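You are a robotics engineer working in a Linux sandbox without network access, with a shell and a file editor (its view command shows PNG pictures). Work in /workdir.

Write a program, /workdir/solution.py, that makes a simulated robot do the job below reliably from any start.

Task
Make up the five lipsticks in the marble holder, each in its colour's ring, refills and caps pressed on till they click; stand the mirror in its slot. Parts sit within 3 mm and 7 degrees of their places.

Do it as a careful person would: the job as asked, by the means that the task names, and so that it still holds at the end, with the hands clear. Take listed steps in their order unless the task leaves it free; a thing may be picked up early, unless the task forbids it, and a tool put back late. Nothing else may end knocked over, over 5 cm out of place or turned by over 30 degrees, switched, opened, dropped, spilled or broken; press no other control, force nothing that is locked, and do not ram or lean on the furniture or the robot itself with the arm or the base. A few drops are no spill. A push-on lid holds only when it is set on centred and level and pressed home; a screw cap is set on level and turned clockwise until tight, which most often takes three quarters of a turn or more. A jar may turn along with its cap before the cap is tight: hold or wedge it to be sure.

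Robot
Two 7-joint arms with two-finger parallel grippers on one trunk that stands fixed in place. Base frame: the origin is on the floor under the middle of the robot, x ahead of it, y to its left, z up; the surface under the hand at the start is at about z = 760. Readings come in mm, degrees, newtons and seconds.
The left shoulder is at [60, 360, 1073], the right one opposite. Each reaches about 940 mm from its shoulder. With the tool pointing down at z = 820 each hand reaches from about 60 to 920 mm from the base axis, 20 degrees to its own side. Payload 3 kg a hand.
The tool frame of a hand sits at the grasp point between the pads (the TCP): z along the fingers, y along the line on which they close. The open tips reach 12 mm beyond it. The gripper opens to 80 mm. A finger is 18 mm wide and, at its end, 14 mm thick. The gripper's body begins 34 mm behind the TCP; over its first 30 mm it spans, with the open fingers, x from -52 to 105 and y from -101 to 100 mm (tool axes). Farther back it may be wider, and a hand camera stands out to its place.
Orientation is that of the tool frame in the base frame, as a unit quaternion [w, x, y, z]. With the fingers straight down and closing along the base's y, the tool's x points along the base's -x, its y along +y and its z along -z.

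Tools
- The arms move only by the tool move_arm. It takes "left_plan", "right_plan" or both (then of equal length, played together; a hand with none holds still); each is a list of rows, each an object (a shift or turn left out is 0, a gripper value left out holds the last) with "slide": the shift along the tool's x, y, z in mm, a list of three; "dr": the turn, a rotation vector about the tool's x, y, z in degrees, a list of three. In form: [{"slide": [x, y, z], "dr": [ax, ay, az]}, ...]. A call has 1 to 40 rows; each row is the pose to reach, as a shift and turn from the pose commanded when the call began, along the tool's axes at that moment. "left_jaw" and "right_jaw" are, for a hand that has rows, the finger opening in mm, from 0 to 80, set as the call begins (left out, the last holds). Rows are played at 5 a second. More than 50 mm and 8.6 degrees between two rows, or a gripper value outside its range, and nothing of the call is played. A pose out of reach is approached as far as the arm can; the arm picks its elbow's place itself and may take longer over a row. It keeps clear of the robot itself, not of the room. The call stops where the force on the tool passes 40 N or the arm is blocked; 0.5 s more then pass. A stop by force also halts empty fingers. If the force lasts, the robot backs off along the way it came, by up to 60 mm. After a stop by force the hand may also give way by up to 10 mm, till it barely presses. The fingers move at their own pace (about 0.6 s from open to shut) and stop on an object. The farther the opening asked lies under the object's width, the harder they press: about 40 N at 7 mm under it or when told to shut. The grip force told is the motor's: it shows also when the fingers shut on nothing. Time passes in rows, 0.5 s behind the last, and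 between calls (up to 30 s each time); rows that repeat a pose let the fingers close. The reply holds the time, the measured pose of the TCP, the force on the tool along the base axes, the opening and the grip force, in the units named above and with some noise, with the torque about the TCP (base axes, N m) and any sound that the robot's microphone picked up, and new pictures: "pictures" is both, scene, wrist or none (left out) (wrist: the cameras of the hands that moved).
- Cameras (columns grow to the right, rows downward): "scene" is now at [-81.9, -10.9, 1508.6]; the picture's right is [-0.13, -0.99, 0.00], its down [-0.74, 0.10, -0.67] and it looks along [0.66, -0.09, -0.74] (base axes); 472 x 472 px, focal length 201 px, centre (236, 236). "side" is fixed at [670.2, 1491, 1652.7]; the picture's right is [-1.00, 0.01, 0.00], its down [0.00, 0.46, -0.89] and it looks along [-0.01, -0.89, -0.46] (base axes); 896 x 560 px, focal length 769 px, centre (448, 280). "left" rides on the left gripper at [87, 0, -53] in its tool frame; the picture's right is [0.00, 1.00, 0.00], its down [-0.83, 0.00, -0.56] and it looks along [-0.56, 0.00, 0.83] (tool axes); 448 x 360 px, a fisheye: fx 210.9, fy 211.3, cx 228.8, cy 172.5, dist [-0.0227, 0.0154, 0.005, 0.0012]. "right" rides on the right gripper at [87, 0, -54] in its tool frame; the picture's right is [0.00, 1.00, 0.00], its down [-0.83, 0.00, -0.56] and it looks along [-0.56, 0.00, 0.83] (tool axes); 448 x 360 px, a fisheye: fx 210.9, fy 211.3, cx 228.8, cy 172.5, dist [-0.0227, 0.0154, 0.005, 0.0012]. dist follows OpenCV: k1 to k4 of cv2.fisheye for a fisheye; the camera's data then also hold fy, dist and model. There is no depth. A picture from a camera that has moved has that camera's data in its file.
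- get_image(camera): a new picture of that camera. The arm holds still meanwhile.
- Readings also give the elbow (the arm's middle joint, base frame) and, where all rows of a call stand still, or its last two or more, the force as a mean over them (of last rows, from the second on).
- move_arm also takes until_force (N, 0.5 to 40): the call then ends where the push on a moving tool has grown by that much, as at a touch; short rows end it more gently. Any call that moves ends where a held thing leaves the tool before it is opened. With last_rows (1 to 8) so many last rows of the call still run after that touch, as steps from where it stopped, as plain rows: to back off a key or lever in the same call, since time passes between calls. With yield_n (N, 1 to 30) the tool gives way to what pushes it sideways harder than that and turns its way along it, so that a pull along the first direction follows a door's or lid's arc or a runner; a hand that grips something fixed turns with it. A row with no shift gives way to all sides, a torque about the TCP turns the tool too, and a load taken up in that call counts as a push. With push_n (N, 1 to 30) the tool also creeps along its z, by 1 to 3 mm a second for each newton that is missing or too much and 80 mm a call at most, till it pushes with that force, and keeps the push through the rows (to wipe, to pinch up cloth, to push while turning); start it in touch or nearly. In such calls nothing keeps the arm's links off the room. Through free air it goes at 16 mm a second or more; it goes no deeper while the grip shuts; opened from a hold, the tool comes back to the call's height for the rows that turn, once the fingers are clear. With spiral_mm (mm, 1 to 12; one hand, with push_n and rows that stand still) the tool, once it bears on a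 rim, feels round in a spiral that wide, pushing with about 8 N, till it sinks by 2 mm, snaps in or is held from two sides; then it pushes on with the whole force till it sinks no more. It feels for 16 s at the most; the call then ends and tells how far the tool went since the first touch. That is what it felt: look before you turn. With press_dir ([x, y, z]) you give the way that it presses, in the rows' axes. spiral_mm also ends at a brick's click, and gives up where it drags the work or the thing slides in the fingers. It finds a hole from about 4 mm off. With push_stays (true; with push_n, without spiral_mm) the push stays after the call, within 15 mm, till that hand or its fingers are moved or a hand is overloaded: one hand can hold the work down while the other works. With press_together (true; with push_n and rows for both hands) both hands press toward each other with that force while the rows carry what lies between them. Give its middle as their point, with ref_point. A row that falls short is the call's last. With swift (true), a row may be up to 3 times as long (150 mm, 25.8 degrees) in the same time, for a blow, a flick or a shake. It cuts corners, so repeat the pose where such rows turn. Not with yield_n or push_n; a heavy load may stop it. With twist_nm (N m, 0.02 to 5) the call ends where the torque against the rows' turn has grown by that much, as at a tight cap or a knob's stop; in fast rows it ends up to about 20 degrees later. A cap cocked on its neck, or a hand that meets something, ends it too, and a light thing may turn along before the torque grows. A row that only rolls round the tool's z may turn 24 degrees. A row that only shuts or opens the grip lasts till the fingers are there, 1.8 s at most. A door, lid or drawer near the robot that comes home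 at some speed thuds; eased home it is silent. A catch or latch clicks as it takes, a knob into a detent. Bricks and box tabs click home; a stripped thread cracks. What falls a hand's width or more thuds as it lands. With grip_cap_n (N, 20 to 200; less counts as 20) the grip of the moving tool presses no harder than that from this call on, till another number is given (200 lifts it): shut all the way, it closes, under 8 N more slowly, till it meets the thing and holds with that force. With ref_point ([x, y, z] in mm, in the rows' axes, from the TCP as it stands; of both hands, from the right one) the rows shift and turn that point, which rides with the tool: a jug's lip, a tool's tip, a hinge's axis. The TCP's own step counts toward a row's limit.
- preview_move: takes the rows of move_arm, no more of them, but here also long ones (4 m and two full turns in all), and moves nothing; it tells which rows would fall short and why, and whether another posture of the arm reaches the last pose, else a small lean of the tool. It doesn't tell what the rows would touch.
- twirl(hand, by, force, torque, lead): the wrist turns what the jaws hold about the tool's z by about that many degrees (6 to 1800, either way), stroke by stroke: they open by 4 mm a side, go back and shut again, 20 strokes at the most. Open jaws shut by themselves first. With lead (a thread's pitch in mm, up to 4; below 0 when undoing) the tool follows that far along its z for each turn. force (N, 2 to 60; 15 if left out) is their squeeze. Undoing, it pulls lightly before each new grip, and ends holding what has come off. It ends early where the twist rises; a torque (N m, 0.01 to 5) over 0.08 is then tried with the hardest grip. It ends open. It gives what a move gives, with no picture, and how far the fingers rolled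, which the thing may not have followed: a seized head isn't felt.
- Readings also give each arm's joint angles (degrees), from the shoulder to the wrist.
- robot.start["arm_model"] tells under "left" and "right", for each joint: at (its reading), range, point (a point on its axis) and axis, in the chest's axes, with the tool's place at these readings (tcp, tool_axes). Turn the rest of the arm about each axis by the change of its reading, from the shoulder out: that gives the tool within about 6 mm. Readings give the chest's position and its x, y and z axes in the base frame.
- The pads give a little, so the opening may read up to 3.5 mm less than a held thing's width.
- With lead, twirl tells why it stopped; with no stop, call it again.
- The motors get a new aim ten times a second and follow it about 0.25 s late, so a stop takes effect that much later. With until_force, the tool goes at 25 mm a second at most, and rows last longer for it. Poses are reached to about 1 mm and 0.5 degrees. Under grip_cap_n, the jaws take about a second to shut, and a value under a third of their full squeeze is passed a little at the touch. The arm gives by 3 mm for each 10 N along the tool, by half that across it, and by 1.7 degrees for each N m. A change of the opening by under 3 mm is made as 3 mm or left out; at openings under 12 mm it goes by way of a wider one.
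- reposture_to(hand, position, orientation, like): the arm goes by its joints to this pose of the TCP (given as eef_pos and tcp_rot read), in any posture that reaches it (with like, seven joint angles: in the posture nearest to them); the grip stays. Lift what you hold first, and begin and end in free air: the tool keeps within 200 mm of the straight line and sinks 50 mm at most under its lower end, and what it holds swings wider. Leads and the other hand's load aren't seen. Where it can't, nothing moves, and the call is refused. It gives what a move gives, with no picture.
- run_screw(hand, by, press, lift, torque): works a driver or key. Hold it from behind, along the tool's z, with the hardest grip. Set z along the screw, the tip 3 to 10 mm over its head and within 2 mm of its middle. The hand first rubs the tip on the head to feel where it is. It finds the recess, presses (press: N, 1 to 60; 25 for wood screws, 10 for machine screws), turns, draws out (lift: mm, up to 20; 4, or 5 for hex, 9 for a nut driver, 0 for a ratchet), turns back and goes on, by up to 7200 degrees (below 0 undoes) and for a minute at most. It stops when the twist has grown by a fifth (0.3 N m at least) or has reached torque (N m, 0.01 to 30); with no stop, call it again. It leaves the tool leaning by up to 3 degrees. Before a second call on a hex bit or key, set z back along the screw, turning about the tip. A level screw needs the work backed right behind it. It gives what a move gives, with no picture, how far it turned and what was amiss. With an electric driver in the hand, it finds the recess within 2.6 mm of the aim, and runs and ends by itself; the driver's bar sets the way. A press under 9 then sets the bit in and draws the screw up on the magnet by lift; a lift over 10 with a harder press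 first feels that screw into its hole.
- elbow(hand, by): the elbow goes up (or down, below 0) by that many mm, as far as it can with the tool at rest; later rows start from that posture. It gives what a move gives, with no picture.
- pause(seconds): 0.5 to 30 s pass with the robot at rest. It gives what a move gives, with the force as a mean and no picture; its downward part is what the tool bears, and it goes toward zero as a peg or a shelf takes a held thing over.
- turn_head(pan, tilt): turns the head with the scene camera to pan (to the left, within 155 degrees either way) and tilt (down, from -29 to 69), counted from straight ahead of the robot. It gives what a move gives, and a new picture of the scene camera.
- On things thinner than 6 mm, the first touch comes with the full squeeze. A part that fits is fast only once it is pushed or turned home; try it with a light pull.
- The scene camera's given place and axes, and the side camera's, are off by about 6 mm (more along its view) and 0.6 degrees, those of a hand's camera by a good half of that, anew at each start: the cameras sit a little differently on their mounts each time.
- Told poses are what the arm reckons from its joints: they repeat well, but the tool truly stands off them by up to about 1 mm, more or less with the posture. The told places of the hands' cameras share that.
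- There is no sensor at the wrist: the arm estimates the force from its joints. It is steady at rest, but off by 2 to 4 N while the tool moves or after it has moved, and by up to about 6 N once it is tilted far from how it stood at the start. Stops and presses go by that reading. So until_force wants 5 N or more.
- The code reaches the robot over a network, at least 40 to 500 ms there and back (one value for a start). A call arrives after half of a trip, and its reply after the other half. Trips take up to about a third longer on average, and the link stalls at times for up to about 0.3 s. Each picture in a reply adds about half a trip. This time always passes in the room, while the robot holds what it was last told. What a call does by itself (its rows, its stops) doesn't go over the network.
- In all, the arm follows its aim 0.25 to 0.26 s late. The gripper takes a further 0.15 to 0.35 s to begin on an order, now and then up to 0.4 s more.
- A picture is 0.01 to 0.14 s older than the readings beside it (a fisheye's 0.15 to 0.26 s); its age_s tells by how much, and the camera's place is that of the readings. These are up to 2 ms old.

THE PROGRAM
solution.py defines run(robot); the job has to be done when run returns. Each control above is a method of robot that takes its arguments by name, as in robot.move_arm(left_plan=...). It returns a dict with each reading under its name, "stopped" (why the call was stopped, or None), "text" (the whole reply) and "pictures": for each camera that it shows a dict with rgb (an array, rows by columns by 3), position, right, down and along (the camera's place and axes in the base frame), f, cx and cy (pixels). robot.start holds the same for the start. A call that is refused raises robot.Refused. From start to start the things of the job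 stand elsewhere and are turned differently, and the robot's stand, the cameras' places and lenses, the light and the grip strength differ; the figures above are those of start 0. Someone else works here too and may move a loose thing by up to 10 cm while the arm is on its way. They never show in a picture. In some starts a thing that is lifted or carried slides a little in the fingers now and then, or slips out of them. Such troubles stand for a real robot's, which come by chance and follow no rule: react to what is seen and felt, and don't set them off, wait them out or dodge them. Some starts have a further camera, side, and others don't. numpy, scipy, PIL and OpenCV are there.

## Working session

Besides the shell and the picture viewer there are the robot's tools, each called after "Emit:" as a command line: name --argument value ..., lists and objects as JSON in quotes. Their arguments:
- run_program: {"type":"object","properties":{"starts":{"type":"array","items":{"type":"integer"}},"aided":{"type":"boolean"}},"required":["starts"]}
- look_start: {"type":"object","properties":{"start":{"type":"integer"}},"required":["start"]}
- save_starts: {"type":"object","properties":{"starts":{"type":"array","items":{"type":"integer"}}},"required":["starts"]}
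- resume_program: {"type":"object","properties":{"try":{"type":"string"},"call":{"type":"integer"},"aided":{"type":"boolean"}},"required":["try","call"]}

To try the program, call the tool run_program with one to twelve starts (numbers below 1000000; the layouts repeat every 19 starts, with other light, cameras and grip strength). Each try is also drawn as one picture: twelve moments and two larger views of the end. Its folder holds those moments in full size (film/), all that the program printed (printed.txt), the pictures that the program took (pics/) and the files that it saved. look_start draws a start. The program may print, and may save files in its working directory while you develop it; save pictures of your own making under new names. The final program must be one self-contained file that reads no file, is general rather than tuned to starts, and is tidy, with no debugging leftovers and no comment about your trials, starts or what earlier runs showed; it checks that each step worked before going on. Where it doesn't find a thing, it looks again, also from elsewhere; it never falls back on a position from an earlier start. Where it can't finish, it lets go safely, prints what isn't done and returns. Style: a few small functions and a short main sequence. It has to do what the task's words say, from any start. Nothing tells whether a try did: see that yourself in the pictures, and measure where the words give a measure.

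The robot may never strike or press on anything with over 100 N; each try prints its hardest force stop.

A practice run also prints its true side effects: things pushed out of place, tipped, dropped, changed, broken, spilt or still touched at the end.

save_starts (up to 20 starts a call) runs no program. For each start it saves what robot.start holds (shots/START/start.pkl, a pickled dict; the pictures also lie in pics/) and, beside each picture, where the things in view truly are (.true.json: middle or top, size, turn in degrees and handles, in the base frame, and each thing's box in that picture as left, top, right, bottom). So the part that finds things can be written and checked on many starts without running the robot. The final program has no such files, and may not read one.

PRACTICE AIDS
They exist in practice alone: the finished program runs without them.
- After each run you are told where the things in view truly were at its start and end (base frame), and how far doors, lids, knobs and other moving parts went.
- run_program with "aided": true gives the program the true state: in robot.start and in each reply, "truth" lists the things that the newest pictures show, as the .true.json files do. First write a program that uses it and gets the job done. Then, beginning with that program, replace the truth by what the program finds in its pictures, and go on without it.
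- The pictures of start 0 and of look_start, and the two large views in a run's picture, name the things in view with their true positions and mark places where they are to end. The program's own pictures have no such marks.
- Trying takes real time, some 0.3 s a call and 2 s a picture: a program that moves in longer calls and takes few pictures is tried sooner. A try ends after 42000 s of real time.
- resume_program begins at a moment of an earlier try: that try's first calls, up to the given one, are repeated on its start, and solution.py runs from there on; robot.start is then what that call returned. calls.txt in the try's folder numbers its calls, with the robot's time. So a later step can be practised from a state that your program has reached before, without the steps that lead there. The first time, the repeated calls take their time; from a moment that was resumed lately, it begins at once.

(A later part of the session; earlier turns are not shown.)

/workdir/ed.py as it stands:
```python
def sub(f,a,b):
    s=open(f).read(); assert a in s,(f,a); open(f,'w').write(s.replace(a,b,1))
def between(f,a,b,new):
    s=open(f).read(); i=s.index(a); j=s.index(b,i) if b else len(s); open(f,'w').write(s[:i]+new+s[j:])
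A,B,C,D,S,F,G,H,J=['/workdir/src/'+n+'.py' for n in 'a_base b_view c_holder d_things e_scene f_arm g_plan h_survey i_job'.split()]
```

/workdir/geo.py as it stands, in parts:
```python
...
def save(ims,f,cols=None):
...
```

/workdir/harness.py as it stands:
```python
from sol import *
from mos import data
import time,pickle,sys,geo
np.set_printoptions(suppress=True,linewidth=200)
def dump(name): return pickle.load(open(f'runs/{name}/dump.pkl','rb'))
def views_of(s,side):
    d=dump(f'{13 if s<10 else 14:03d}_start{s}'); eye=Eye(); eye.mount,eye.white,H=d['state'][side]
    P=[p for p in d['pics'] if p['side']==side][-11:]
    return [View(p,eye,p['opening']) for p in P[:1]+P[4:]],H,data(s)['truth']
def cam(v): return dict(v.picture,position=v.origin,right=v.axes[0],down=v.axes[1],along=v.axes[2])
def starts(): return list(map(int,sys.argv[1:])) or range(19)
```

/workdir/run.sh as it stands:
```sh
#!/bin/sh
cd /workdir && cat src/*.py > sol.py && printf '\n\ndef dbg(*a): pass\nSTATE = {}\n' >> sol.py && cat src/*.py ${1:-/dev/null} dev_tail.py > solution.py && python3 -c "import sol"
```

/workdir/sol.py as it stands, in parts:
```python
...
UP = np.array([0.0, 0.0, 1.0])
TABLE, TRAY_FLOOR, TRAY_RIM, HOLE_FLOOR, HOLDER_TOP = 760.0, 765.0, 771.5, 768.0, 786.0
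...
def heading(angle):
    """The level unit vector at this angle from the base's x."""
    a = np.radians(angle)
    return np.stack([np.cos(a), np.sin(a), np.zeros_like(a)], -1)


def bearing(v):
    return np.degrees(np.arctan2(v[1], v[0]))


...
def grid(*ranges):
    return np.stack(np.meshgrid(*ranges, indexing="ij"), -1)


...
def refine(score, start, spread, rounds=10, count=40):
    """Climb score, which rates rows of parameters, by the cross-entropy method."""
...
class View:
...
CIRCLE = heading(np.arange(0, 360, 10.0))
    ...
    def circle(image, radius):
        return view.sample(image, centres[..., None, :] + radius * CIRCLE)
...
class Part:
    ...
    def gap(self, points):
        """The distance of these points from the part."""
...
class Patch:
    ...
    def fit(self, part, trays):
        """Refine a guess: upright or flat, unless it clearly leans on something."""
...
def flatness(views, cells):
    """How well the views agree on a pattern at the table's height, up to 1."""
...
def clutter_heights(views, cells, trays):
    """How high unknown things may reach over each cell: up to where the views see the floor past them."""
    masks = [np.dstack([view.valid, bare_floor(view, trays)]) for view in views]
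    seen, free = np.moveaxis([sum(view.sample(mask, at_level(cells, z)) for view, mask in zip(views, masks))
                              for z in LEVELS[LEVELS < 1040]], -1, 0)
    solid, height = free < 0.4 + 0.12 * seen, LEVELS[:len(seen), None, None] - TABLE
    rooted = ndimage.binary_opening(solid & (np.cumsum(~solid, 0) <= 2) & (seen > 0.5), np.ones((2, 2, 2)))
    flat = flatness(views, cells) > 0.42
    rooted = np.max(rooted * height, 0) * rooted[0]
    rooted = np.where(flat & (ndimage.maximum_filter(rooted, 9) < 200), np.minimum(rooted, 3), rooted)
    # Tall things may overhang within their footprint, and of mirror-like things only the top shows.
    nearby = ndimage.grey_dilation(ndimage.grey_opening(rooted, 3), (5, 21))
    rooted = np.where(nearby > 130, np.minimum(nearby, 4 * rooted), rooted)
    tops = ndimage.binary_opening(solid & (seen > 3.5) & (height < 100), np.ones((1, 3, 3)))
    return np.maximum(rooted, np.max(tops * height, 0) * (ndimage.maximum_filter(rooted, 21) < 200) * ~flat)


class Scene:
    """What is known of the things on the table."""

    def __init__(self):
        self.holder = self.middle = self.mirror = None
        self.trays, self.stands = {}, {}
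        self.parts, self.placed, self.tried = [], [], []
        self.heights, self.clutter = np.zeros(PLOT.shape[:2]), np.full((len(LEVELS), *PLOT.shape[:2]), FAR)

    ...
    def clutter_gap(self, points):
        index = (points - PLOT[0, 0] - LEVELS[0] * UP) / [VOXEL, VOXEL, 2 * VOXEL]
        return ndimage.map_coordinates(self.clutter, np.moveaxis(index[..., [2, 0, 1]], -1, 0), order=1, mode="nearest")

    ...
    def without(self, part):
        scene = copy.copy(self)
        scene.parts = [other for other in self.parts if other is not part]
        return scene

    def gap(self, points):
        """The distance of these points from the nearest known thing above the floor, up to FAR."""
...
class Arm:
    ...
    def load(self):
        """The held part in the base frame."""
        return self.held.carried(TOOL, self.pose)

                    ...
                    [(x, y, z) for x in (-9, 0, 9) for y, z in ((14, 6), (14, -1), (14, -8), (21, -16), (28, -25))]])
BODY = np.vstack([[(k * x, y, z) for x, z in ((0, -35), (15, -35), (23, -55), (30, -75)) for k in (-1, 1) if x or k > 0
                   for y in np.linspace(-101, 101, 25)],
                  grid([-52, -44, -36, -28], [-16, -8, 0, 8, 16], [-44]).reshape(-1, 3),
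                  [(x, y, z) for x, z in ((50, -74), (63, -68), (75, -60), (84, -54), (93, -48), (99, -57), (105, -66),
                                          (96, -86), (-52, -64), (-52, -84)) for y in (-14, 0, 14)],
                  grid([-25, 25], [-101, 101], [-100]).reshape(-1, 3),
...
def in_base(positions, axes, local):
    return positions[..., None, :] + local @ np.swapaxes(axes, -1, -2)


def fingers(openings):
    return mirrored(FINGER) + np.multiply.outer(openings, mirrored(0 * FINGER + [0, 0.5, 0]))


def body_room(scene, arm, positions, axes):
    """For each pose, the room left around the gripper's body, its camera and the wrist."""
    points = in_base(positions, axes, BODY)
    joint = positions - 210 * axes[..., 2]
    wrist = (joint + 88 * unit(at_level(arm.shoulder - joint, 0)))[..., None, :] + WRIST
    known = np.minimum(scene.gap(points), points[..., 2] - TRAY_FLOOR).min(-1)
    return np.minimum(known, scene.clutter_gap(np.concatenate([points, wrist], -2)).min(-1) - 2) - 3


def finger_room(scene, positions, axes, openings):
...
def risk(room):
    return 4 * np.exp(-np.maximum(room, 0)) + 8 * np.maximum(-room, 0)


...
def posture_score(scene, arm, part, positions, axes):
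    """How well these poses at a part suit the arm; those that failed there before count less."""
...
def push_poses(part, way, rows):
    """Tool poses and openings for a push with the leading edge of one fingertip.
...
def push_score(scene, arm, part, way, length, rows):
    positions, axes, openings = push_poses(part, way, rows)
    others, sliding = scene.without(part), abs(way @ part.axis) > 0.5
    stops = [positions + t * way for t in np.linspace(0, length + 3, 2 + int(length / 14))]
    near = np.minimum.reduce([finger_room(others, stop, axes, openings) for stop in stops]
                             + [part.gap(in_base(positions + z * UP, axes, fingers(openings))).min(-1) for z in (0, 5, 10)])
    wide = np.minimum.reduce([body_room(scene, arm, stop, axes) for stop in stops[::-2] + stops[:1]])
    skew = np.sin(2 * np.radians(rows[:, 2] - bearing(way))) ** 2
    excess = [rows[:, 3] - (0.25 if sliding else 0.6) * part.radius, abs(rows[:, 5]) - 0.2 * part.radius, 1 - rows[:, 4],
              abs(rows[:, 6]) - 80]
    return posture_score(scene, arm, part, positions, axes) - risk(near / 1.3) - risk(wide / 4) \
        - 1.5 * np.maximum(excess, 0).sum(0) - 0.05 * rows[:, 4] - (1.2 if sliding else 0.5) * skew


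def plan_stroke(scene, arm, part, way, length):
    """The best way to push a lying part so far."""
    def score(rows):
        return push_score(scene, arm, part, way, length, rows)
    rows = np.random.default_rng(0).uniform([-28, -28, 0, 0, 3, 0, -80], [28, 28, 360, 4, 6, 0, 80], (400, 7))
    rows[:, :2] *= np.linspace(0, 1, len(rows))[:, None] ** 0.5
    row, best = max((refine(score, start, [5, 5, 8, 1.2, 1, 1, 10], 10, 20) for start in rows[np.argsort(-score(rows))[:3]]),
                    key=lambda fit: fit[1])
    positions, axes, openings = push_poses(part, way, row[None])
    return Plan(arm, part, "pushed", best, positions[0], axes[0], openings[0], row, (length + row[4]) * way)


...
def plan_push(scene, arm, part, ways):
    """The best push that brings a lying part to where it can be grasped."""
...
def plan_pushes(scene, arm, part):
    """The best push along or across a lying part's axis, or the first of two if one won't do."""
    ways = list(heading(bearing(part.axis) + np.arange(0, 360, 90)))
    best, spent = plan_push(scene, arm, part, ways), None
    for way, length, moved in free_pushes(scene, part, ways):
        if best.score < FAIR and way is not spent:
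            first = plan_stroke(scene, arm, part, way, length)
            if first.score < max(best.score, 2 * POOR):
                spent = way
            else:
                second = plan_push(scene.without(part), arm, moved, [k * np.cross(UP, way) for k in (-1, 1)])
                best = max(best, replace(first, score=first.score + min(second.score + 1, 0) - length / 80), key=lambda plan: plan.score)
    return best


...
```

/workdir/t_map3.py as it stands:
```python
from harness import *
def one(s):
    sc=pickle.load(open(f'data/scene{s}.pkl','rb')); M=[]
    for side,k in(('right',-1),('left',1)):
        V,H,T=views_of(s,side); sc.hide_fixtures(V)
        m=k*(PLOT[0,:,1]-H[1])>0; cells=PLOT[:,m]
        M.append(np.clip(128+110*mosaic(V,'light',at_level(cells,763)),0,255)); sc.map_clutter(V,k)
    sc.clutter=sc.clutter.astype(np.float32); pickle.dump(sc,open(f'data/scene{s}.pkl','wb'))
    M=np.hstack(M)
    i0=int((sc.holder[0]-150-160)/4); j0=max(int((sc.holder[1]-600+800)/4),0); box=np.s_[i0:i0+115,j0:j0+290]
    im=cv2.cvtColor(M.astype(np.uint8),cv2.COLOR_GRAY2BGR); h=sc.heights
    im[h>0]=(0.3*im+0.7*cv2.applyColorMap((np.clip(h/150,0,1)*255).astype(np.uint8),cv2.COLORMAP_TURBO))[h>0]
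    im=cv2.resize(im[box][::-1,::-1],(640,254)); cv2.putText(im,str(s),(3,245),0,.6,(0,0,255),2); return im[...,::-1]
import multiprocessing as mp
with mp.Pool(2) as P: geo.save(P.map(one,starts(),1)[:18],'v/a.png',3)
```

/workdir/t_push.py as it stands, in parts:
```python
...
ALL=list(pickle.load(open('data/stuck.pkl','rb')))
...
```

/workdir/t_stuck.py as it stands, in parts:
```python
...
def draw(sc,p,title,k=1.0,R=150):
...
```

View /workdir/v/a.png

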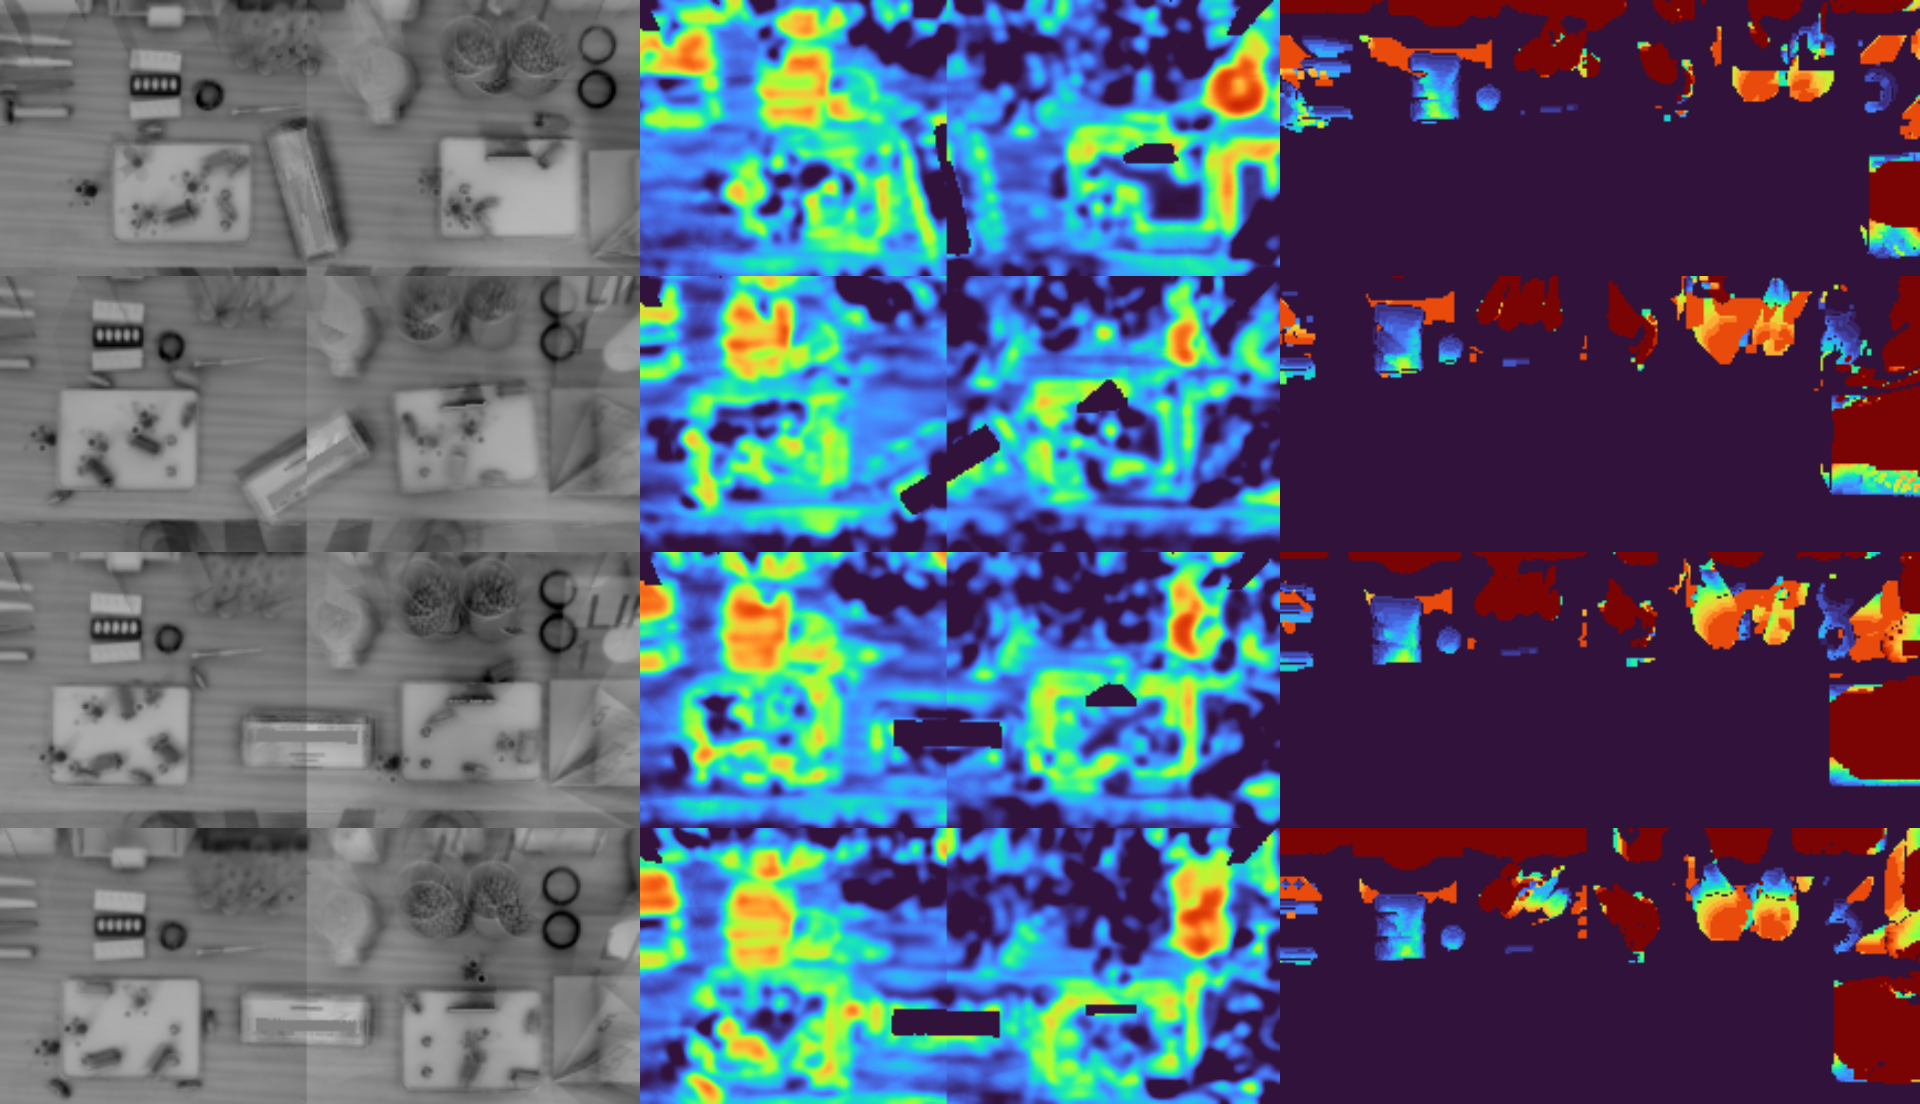

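```bash
cd /workdir; sed -i 's/m=k\*(PLOT\[0,:,1\]-H\[1\])>0; cells=PLOT\[:,m\]/m=k*(PLOT[0,:,1]-sc.middle[1])>0; cells=PLOT[:,m]/' t_map3.py; export OMP_NUM_THREADS=1 OPENBLAS_NUM_THREADS=1; time python3 t_map3.py
```

```text
real	0m31.686s
user	0m55.022s
sys	0m3.526s
```

View /workdir/v/a.png

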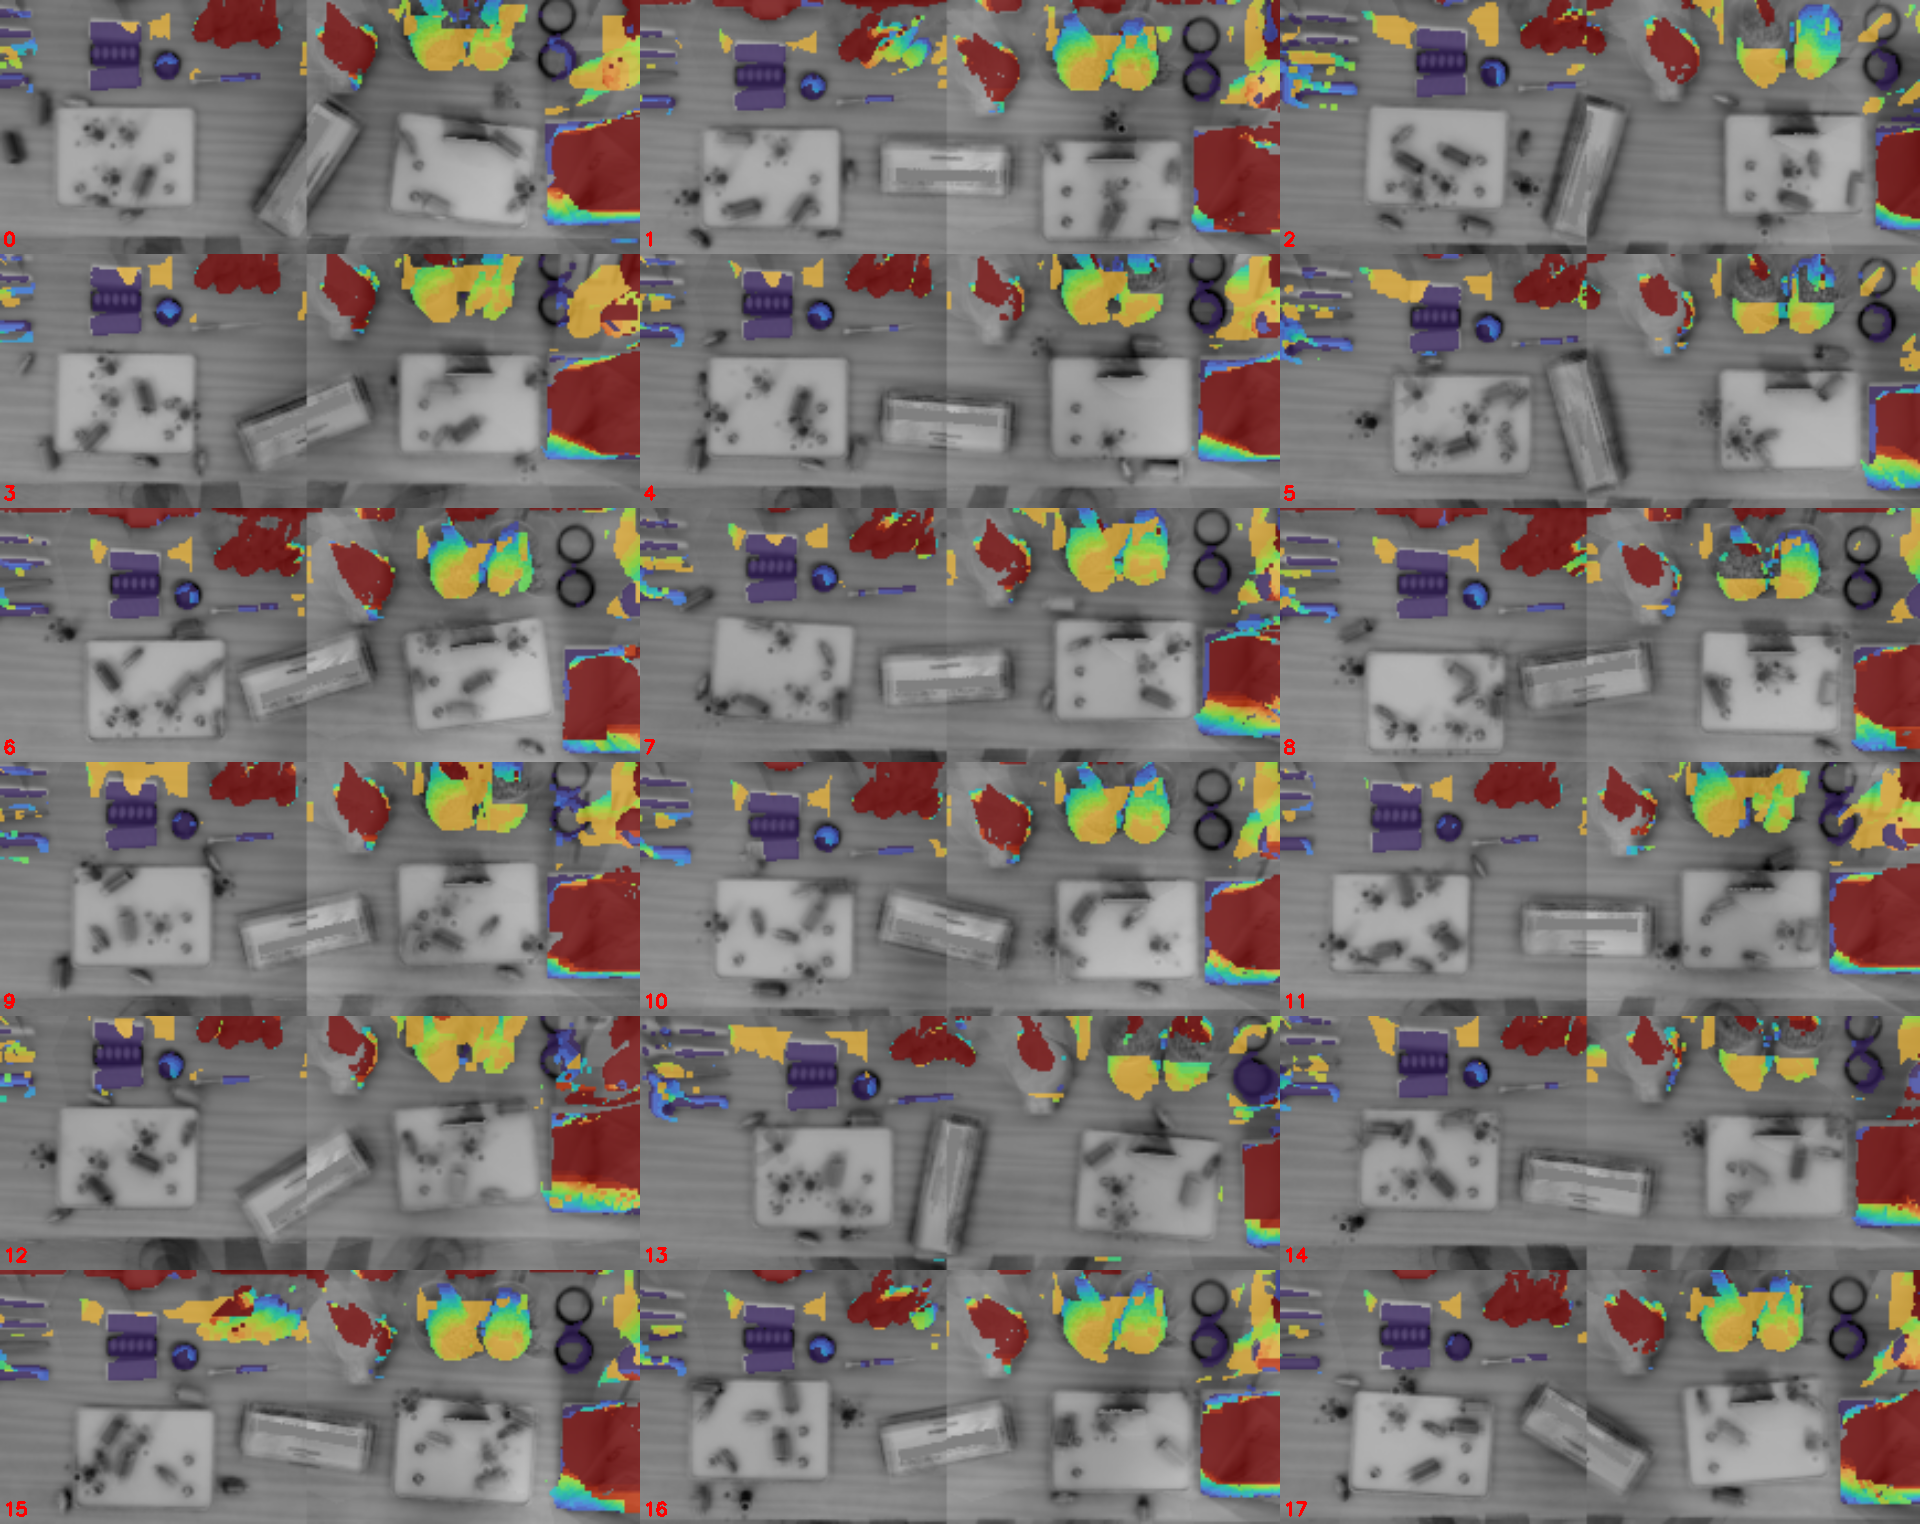

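```bash
cd /workdir; python3 - <<'E'
from ed import *
between(S,'    flat = flatness(views','class Scene','''    rooted = np.max(rooted * height, 0) * rooted[0]
    # Tall things may overhang within their footprint, and of mirror-like things only the top shows.
    nearby = ndimage.grey_dilation(ndimage.grey_opening(rooted, 3), (5, 21))
    tops = ndimage.binary_opening(solid & (seen > 3.5) & (height < 100), np.ones((1, 3, 3)))
    tops = np.max(tops * height, 0) * (ndimage.maximum_filter(rooted, 21) < 200)
    low = np.where(flatness(views, cells) > 0.42, np.minimum(rooted, 3), np.maximum(rooted, tops))
    return np.where(nearby > 130, np.maximum(np.minimum(nearby, 4 * rooted), tops), low)


''')
sub(G,"ways = list(heading(bearing(part.axis) + np.arange(0, 360, 90)))","ways = list(heading(bearing(part.axis) + np.array([90, 270, 0, 180, 20, -20, 160, 200])))")
sub(G,"second = plan_push(scene.without(part), arm, moved, [k * np.cross(UP, way) for k in (-1, 1)])","second = plan_push(scene.without(part), arm, moved, [w for w in ways[:4] if abs(w @ way) < 0.5])")
E
export OMP_NUM_THREADS=1 OPENBLAS_NUM_THREADS=1; ./run.sh; python3 t_map3.py; time timeout 500 python3 t_push.py 3 10 11 19 20 21 22 23 26 32 35 0 25 2>&1 | sort -n
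```

```text
0 s0 pink refill -6 3s ['m -5', 'm -3'] moved orange cap -3.2 (lean 5 f7.0 b12 w42 skew21)
3 s1 orange refill -85 34s ['m -51', 'p -17'] pushed orange refill -17.0 (lean 23 f5.1 b-3 w10 slide62)
10 s4 purple cap -40 1s ['m -4'] moved purple cap -3.7 (lean 16 f6.3 b2 w80 skew86)
11 s5 purple refill -13 3s ['m -8', 'm -4'] moved red cap -4.2 (lean 0 f15.0 b12 w39 skew0)
19 s10 red refill -14 8s ['m -5', 'p -2'] pushed red refill -2.4 (lean 18 f5.2 b11 w70 slide45)
20 s11 purple cap -28 39s ['m -15', 'p -inf'] moved purple cap -15.2 (lean 7 f2.8 b-5 w70 skew85)
21 s12 pink refill -28 23s ['m -15', 'p -12'] pushed pink refill -12.3 (lean 17 f-0.4 b12 w12 slide31)
22 s12 orange cap -13 1s ['m -2'] moved orange cap -2.5 (lean 26 f7.3 b8 w78 skew87)
23 s12 purple cap -16 19s ['m -16', 'p -26'] moved purple cap -15.7 (lean 26 f3.1 b-4 w46 skew34)
25 s13 orange refill -13 1s ['m -4'] moved orange refill -3.7 (lean 9 f3.1 b2 w30 skew8)
26 s13 red refill -30 43s ['m -16', 'm -5', 'p -20'] moved pink cap -4.6 (lean 11 f6.5 b12 w39 skew14)
32 s17 orange refill -7 90s ['m -6', 'p -9'] moved orange refill -6.0 (lean 23 f2.6 b1 w24 skew0)
35 s18 red refill -55 16s ['m -27', 'm -5', 'p -3'] pushed red refill -3.4 (lean 9 f3.3 b7 w70 slide94)
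real	2m46.321s
user	4m45.534s
sys	0m1.278s
```

```bash
cd /workdir; cat > t_hand.py <<'E'
from t_push import *
R=pickle.load(open('data/push.pkl','rb')); ims=[]; k=1.5; RR=160
for n in map(int,sys.argv[1:]):
    s,i,parts,placed,score=ALL[n]; sc=load(s); sc.parts,sc.placed=parts,placed; p=parts[i]
    pos,ax,op,st,d=R[n]; im=draw(sc,p,f'{n} s{s} {d}',k,RR)
    for q in [pos]+([pos+st] if st is not None else []):
        for pts in(in_base(q,ax,BODY),in_base(q,ax,fingers(op))):
            g=np.minimum(sc.without(p).gap(pts),sc.clutter_gap(pts))
            for a,b in zip(pts,g):
                cv2.circle(im,(int((RR-(a[1]-p.centre[1]))*k),int((RR-(a[0]-p.centre[0]))*k)),3 if b<5 else 1,(255,0,0) if b<5 else (0,0,200),-1)
    ims.append(im)
geo.save(ims,'v/a.png',3)
E
python3 t_hand.py 3 20 21 23 26 32
```

```text
(no output)
```

View /workdir/v/a.png

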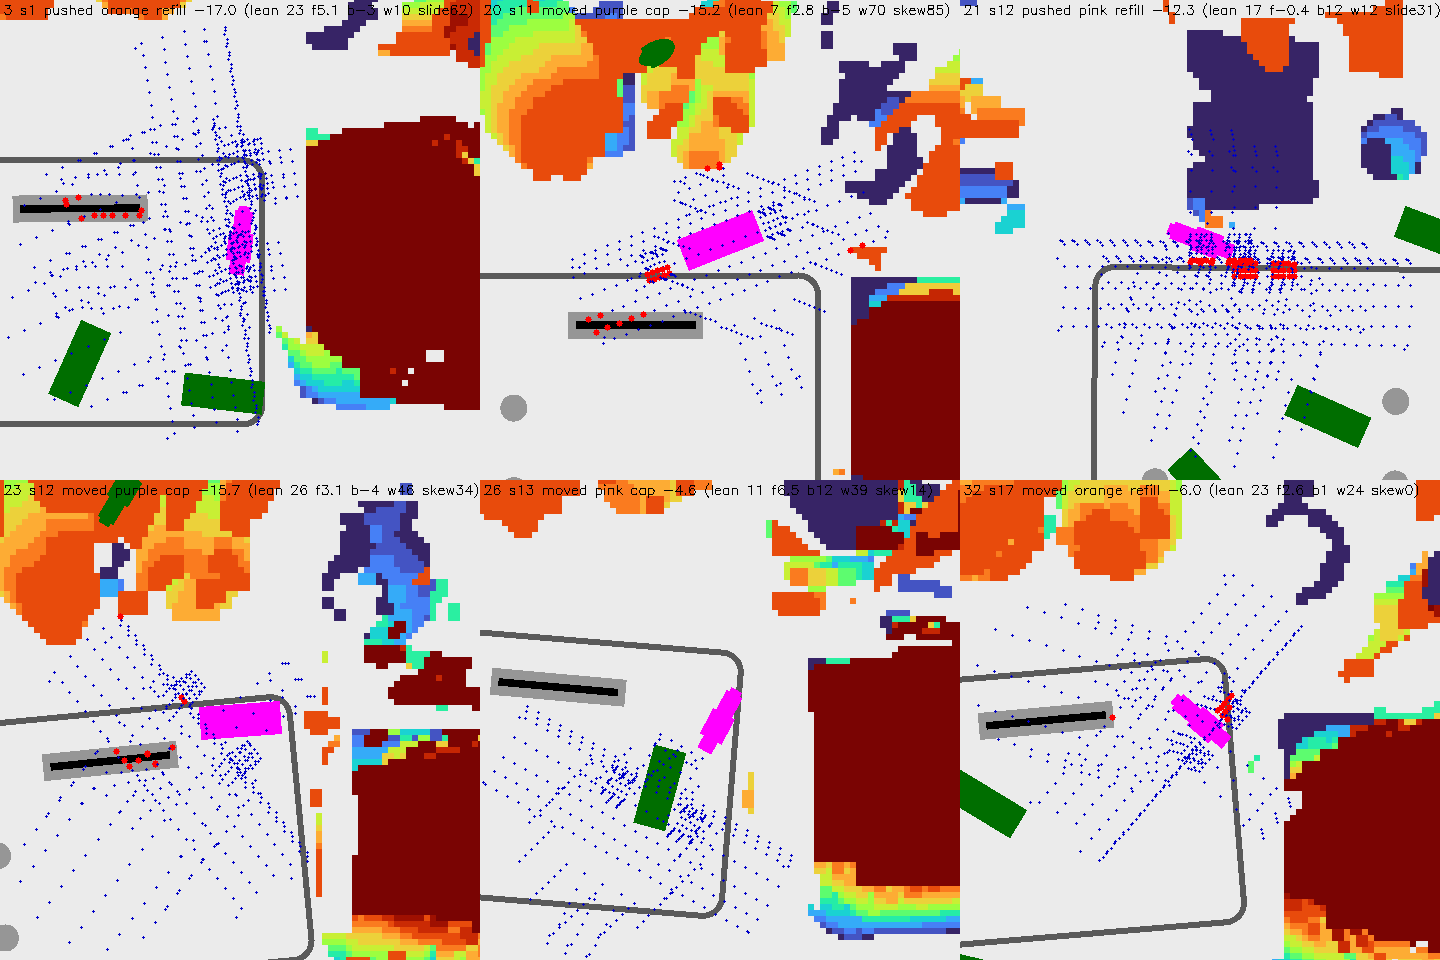

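```bash
cd /workdir; python3 - <<'E'
from ed import *
sub(S,'''    return np.where(nearby > 130, np.maximum(np.minimum(nearby, 4 * rooted), tops), low)
''','''    heights = np.where(nearby > 130, np.maximum(np.minimum(nearby, 4 * rooted), tops), low)
    return np.maximum(ndimage.grey_opening(heights, 5), np.minimum(heights, 3))  # specks are shadows
''')
between(G,'BODY = np.vstack','WRIST = ','''BODY = np.vstack([[(k * x, y, z) for x, z in ((0, -35), (7.5, -35), (15, -35), (19, -45), (23, -55), (30, -75))
                   for k in (-1, 1) if x or k > 0 for y in np.linspace(-101, 101, 27)],
                  grid([-52, -44, -36, -28], [-16, -8, 0, 8, 16], [-44]).reshape(-1, 3),
                  [(x, y, z) for x, z in ((40, -76), (50, -74), (57, -71), (63, -68), (69, -64), (75, -60), (84, -54), (93, -48),
                                          (99, -57), (105, -66), (96, -86), (-52, -64), (-52, -84)) for y in (-14, -7, 0, 7, 14)],
                  grid([-25, 25], [-101, 101], [-100]).reshape(-1, 3),
                  np.vstack([52 * CIRCLE[::3] - z * UP for z in range(107, 300, 30)])])
''')
sub(G,'''    known = np.minimum(scene.gap(points), points[..., 2] - TRAY_FLOOR).min(-1)
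    return np.minimum(known, scene.clutter_gap(np.concatenate([points, wrist], -2)).min(-1) - 2) - 3
''','''    known = np.minimum(scene.gap(points), points[..., 2] - TRAY_FLOOR)
    unknown = scene.clutter_gap(np.concatenate([points, wrist], -2)).min(-1) - 2
    return np.minimum(known.min(-1) - 0.3 * np.maximum(2 - known, 0).sum(-1), unknown) - 3
''')
between(G,'    rows = np.random.default_rng(0).uniform([-28','    positions, axes, openings = push_poses(part, way, row[None])','''    rows = np.random.default_rng(0).uniform([-30, -30, 0, 0, 3, 0, -95], [30, 30, 360, 4, 6, 0, 95], (2000, 7))
    rows[:, :2] *= np.linspace(0, 1, len(rows))[:, None] ** 0.3
    positions, axes, _ = push_poses(part, way, rows)
    rough = posture_score(scene, arm, part, positions, axes)
    for position, keep in ((positions, 500), (positions + length * way, 200)):
        best = np.argsort(-rough)[:3 * keep]
        rough[best] -= risk(body_room(scene, arm, position[best], axes[best]) / 6) - 99
    rows = rows[np.argsort(-rough)[:200]]
    row, best = max((refine(score, start, [5, 5, 8, 1.2, 1, 1, 10], 10, 20) for start in rows[np.argsort(-score(rows))[:4]]),
                    key=lambda fit: fit[1])
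''')
sub(G,'''abs(rows[:, 5]) - 0.2 * part.radius, 1 - rows[:, 4],
              abs(rows[:, 6]) - 80]''','''abs(rows[:, 5]) - 0.2 * part.radius, 1 - rows[:, 4]]''')
E
export OMP_NUM_THREADS=1 OPENBLAS_NUM_THREADS=1; ./run.sh; python3 t_map3.py; time timeout 520 python3 t_push.py 3 20 21 23 26 32 2>&1 | sort -n; python3 t_hand.py 3 20 21 23 26 32
```

```text
3 s1 orange refill -85 49s ['m -52', 'p -6'] pushed orange refill -5.7 (lean 23 f4.5 b5 w54 slide45)
20 s11 purple cap -28 71s ['m -5', 'p -inf'] moved purple cap -4.7 (lean 9 f4.4 b1 w81 skew80)
21 s12 pink refill -28 10s ['m -9', 'p -2'] pushed pink refill -1.7 (lean 1 f6.6 b12 w10 slide95)
23 s12 purple cap -16 2s ['m -2'] moved purple cap -2.5 (lean 6 f5.0 b7 w38 skew18)
26 s13 red refill -30 65s ['m -17', 'm -5', 'p -6'] moved pink cap -4.6 (lean 11 f6.5 b12 w39 skew14)
32 s17 orange refill -7 2s ['m -4'] moved orange refill -3.5 (lean 3 f2.3 b10 w27 skew9)
real	2m9.250s
user	3m18.772s
sys	0m2.293s
```

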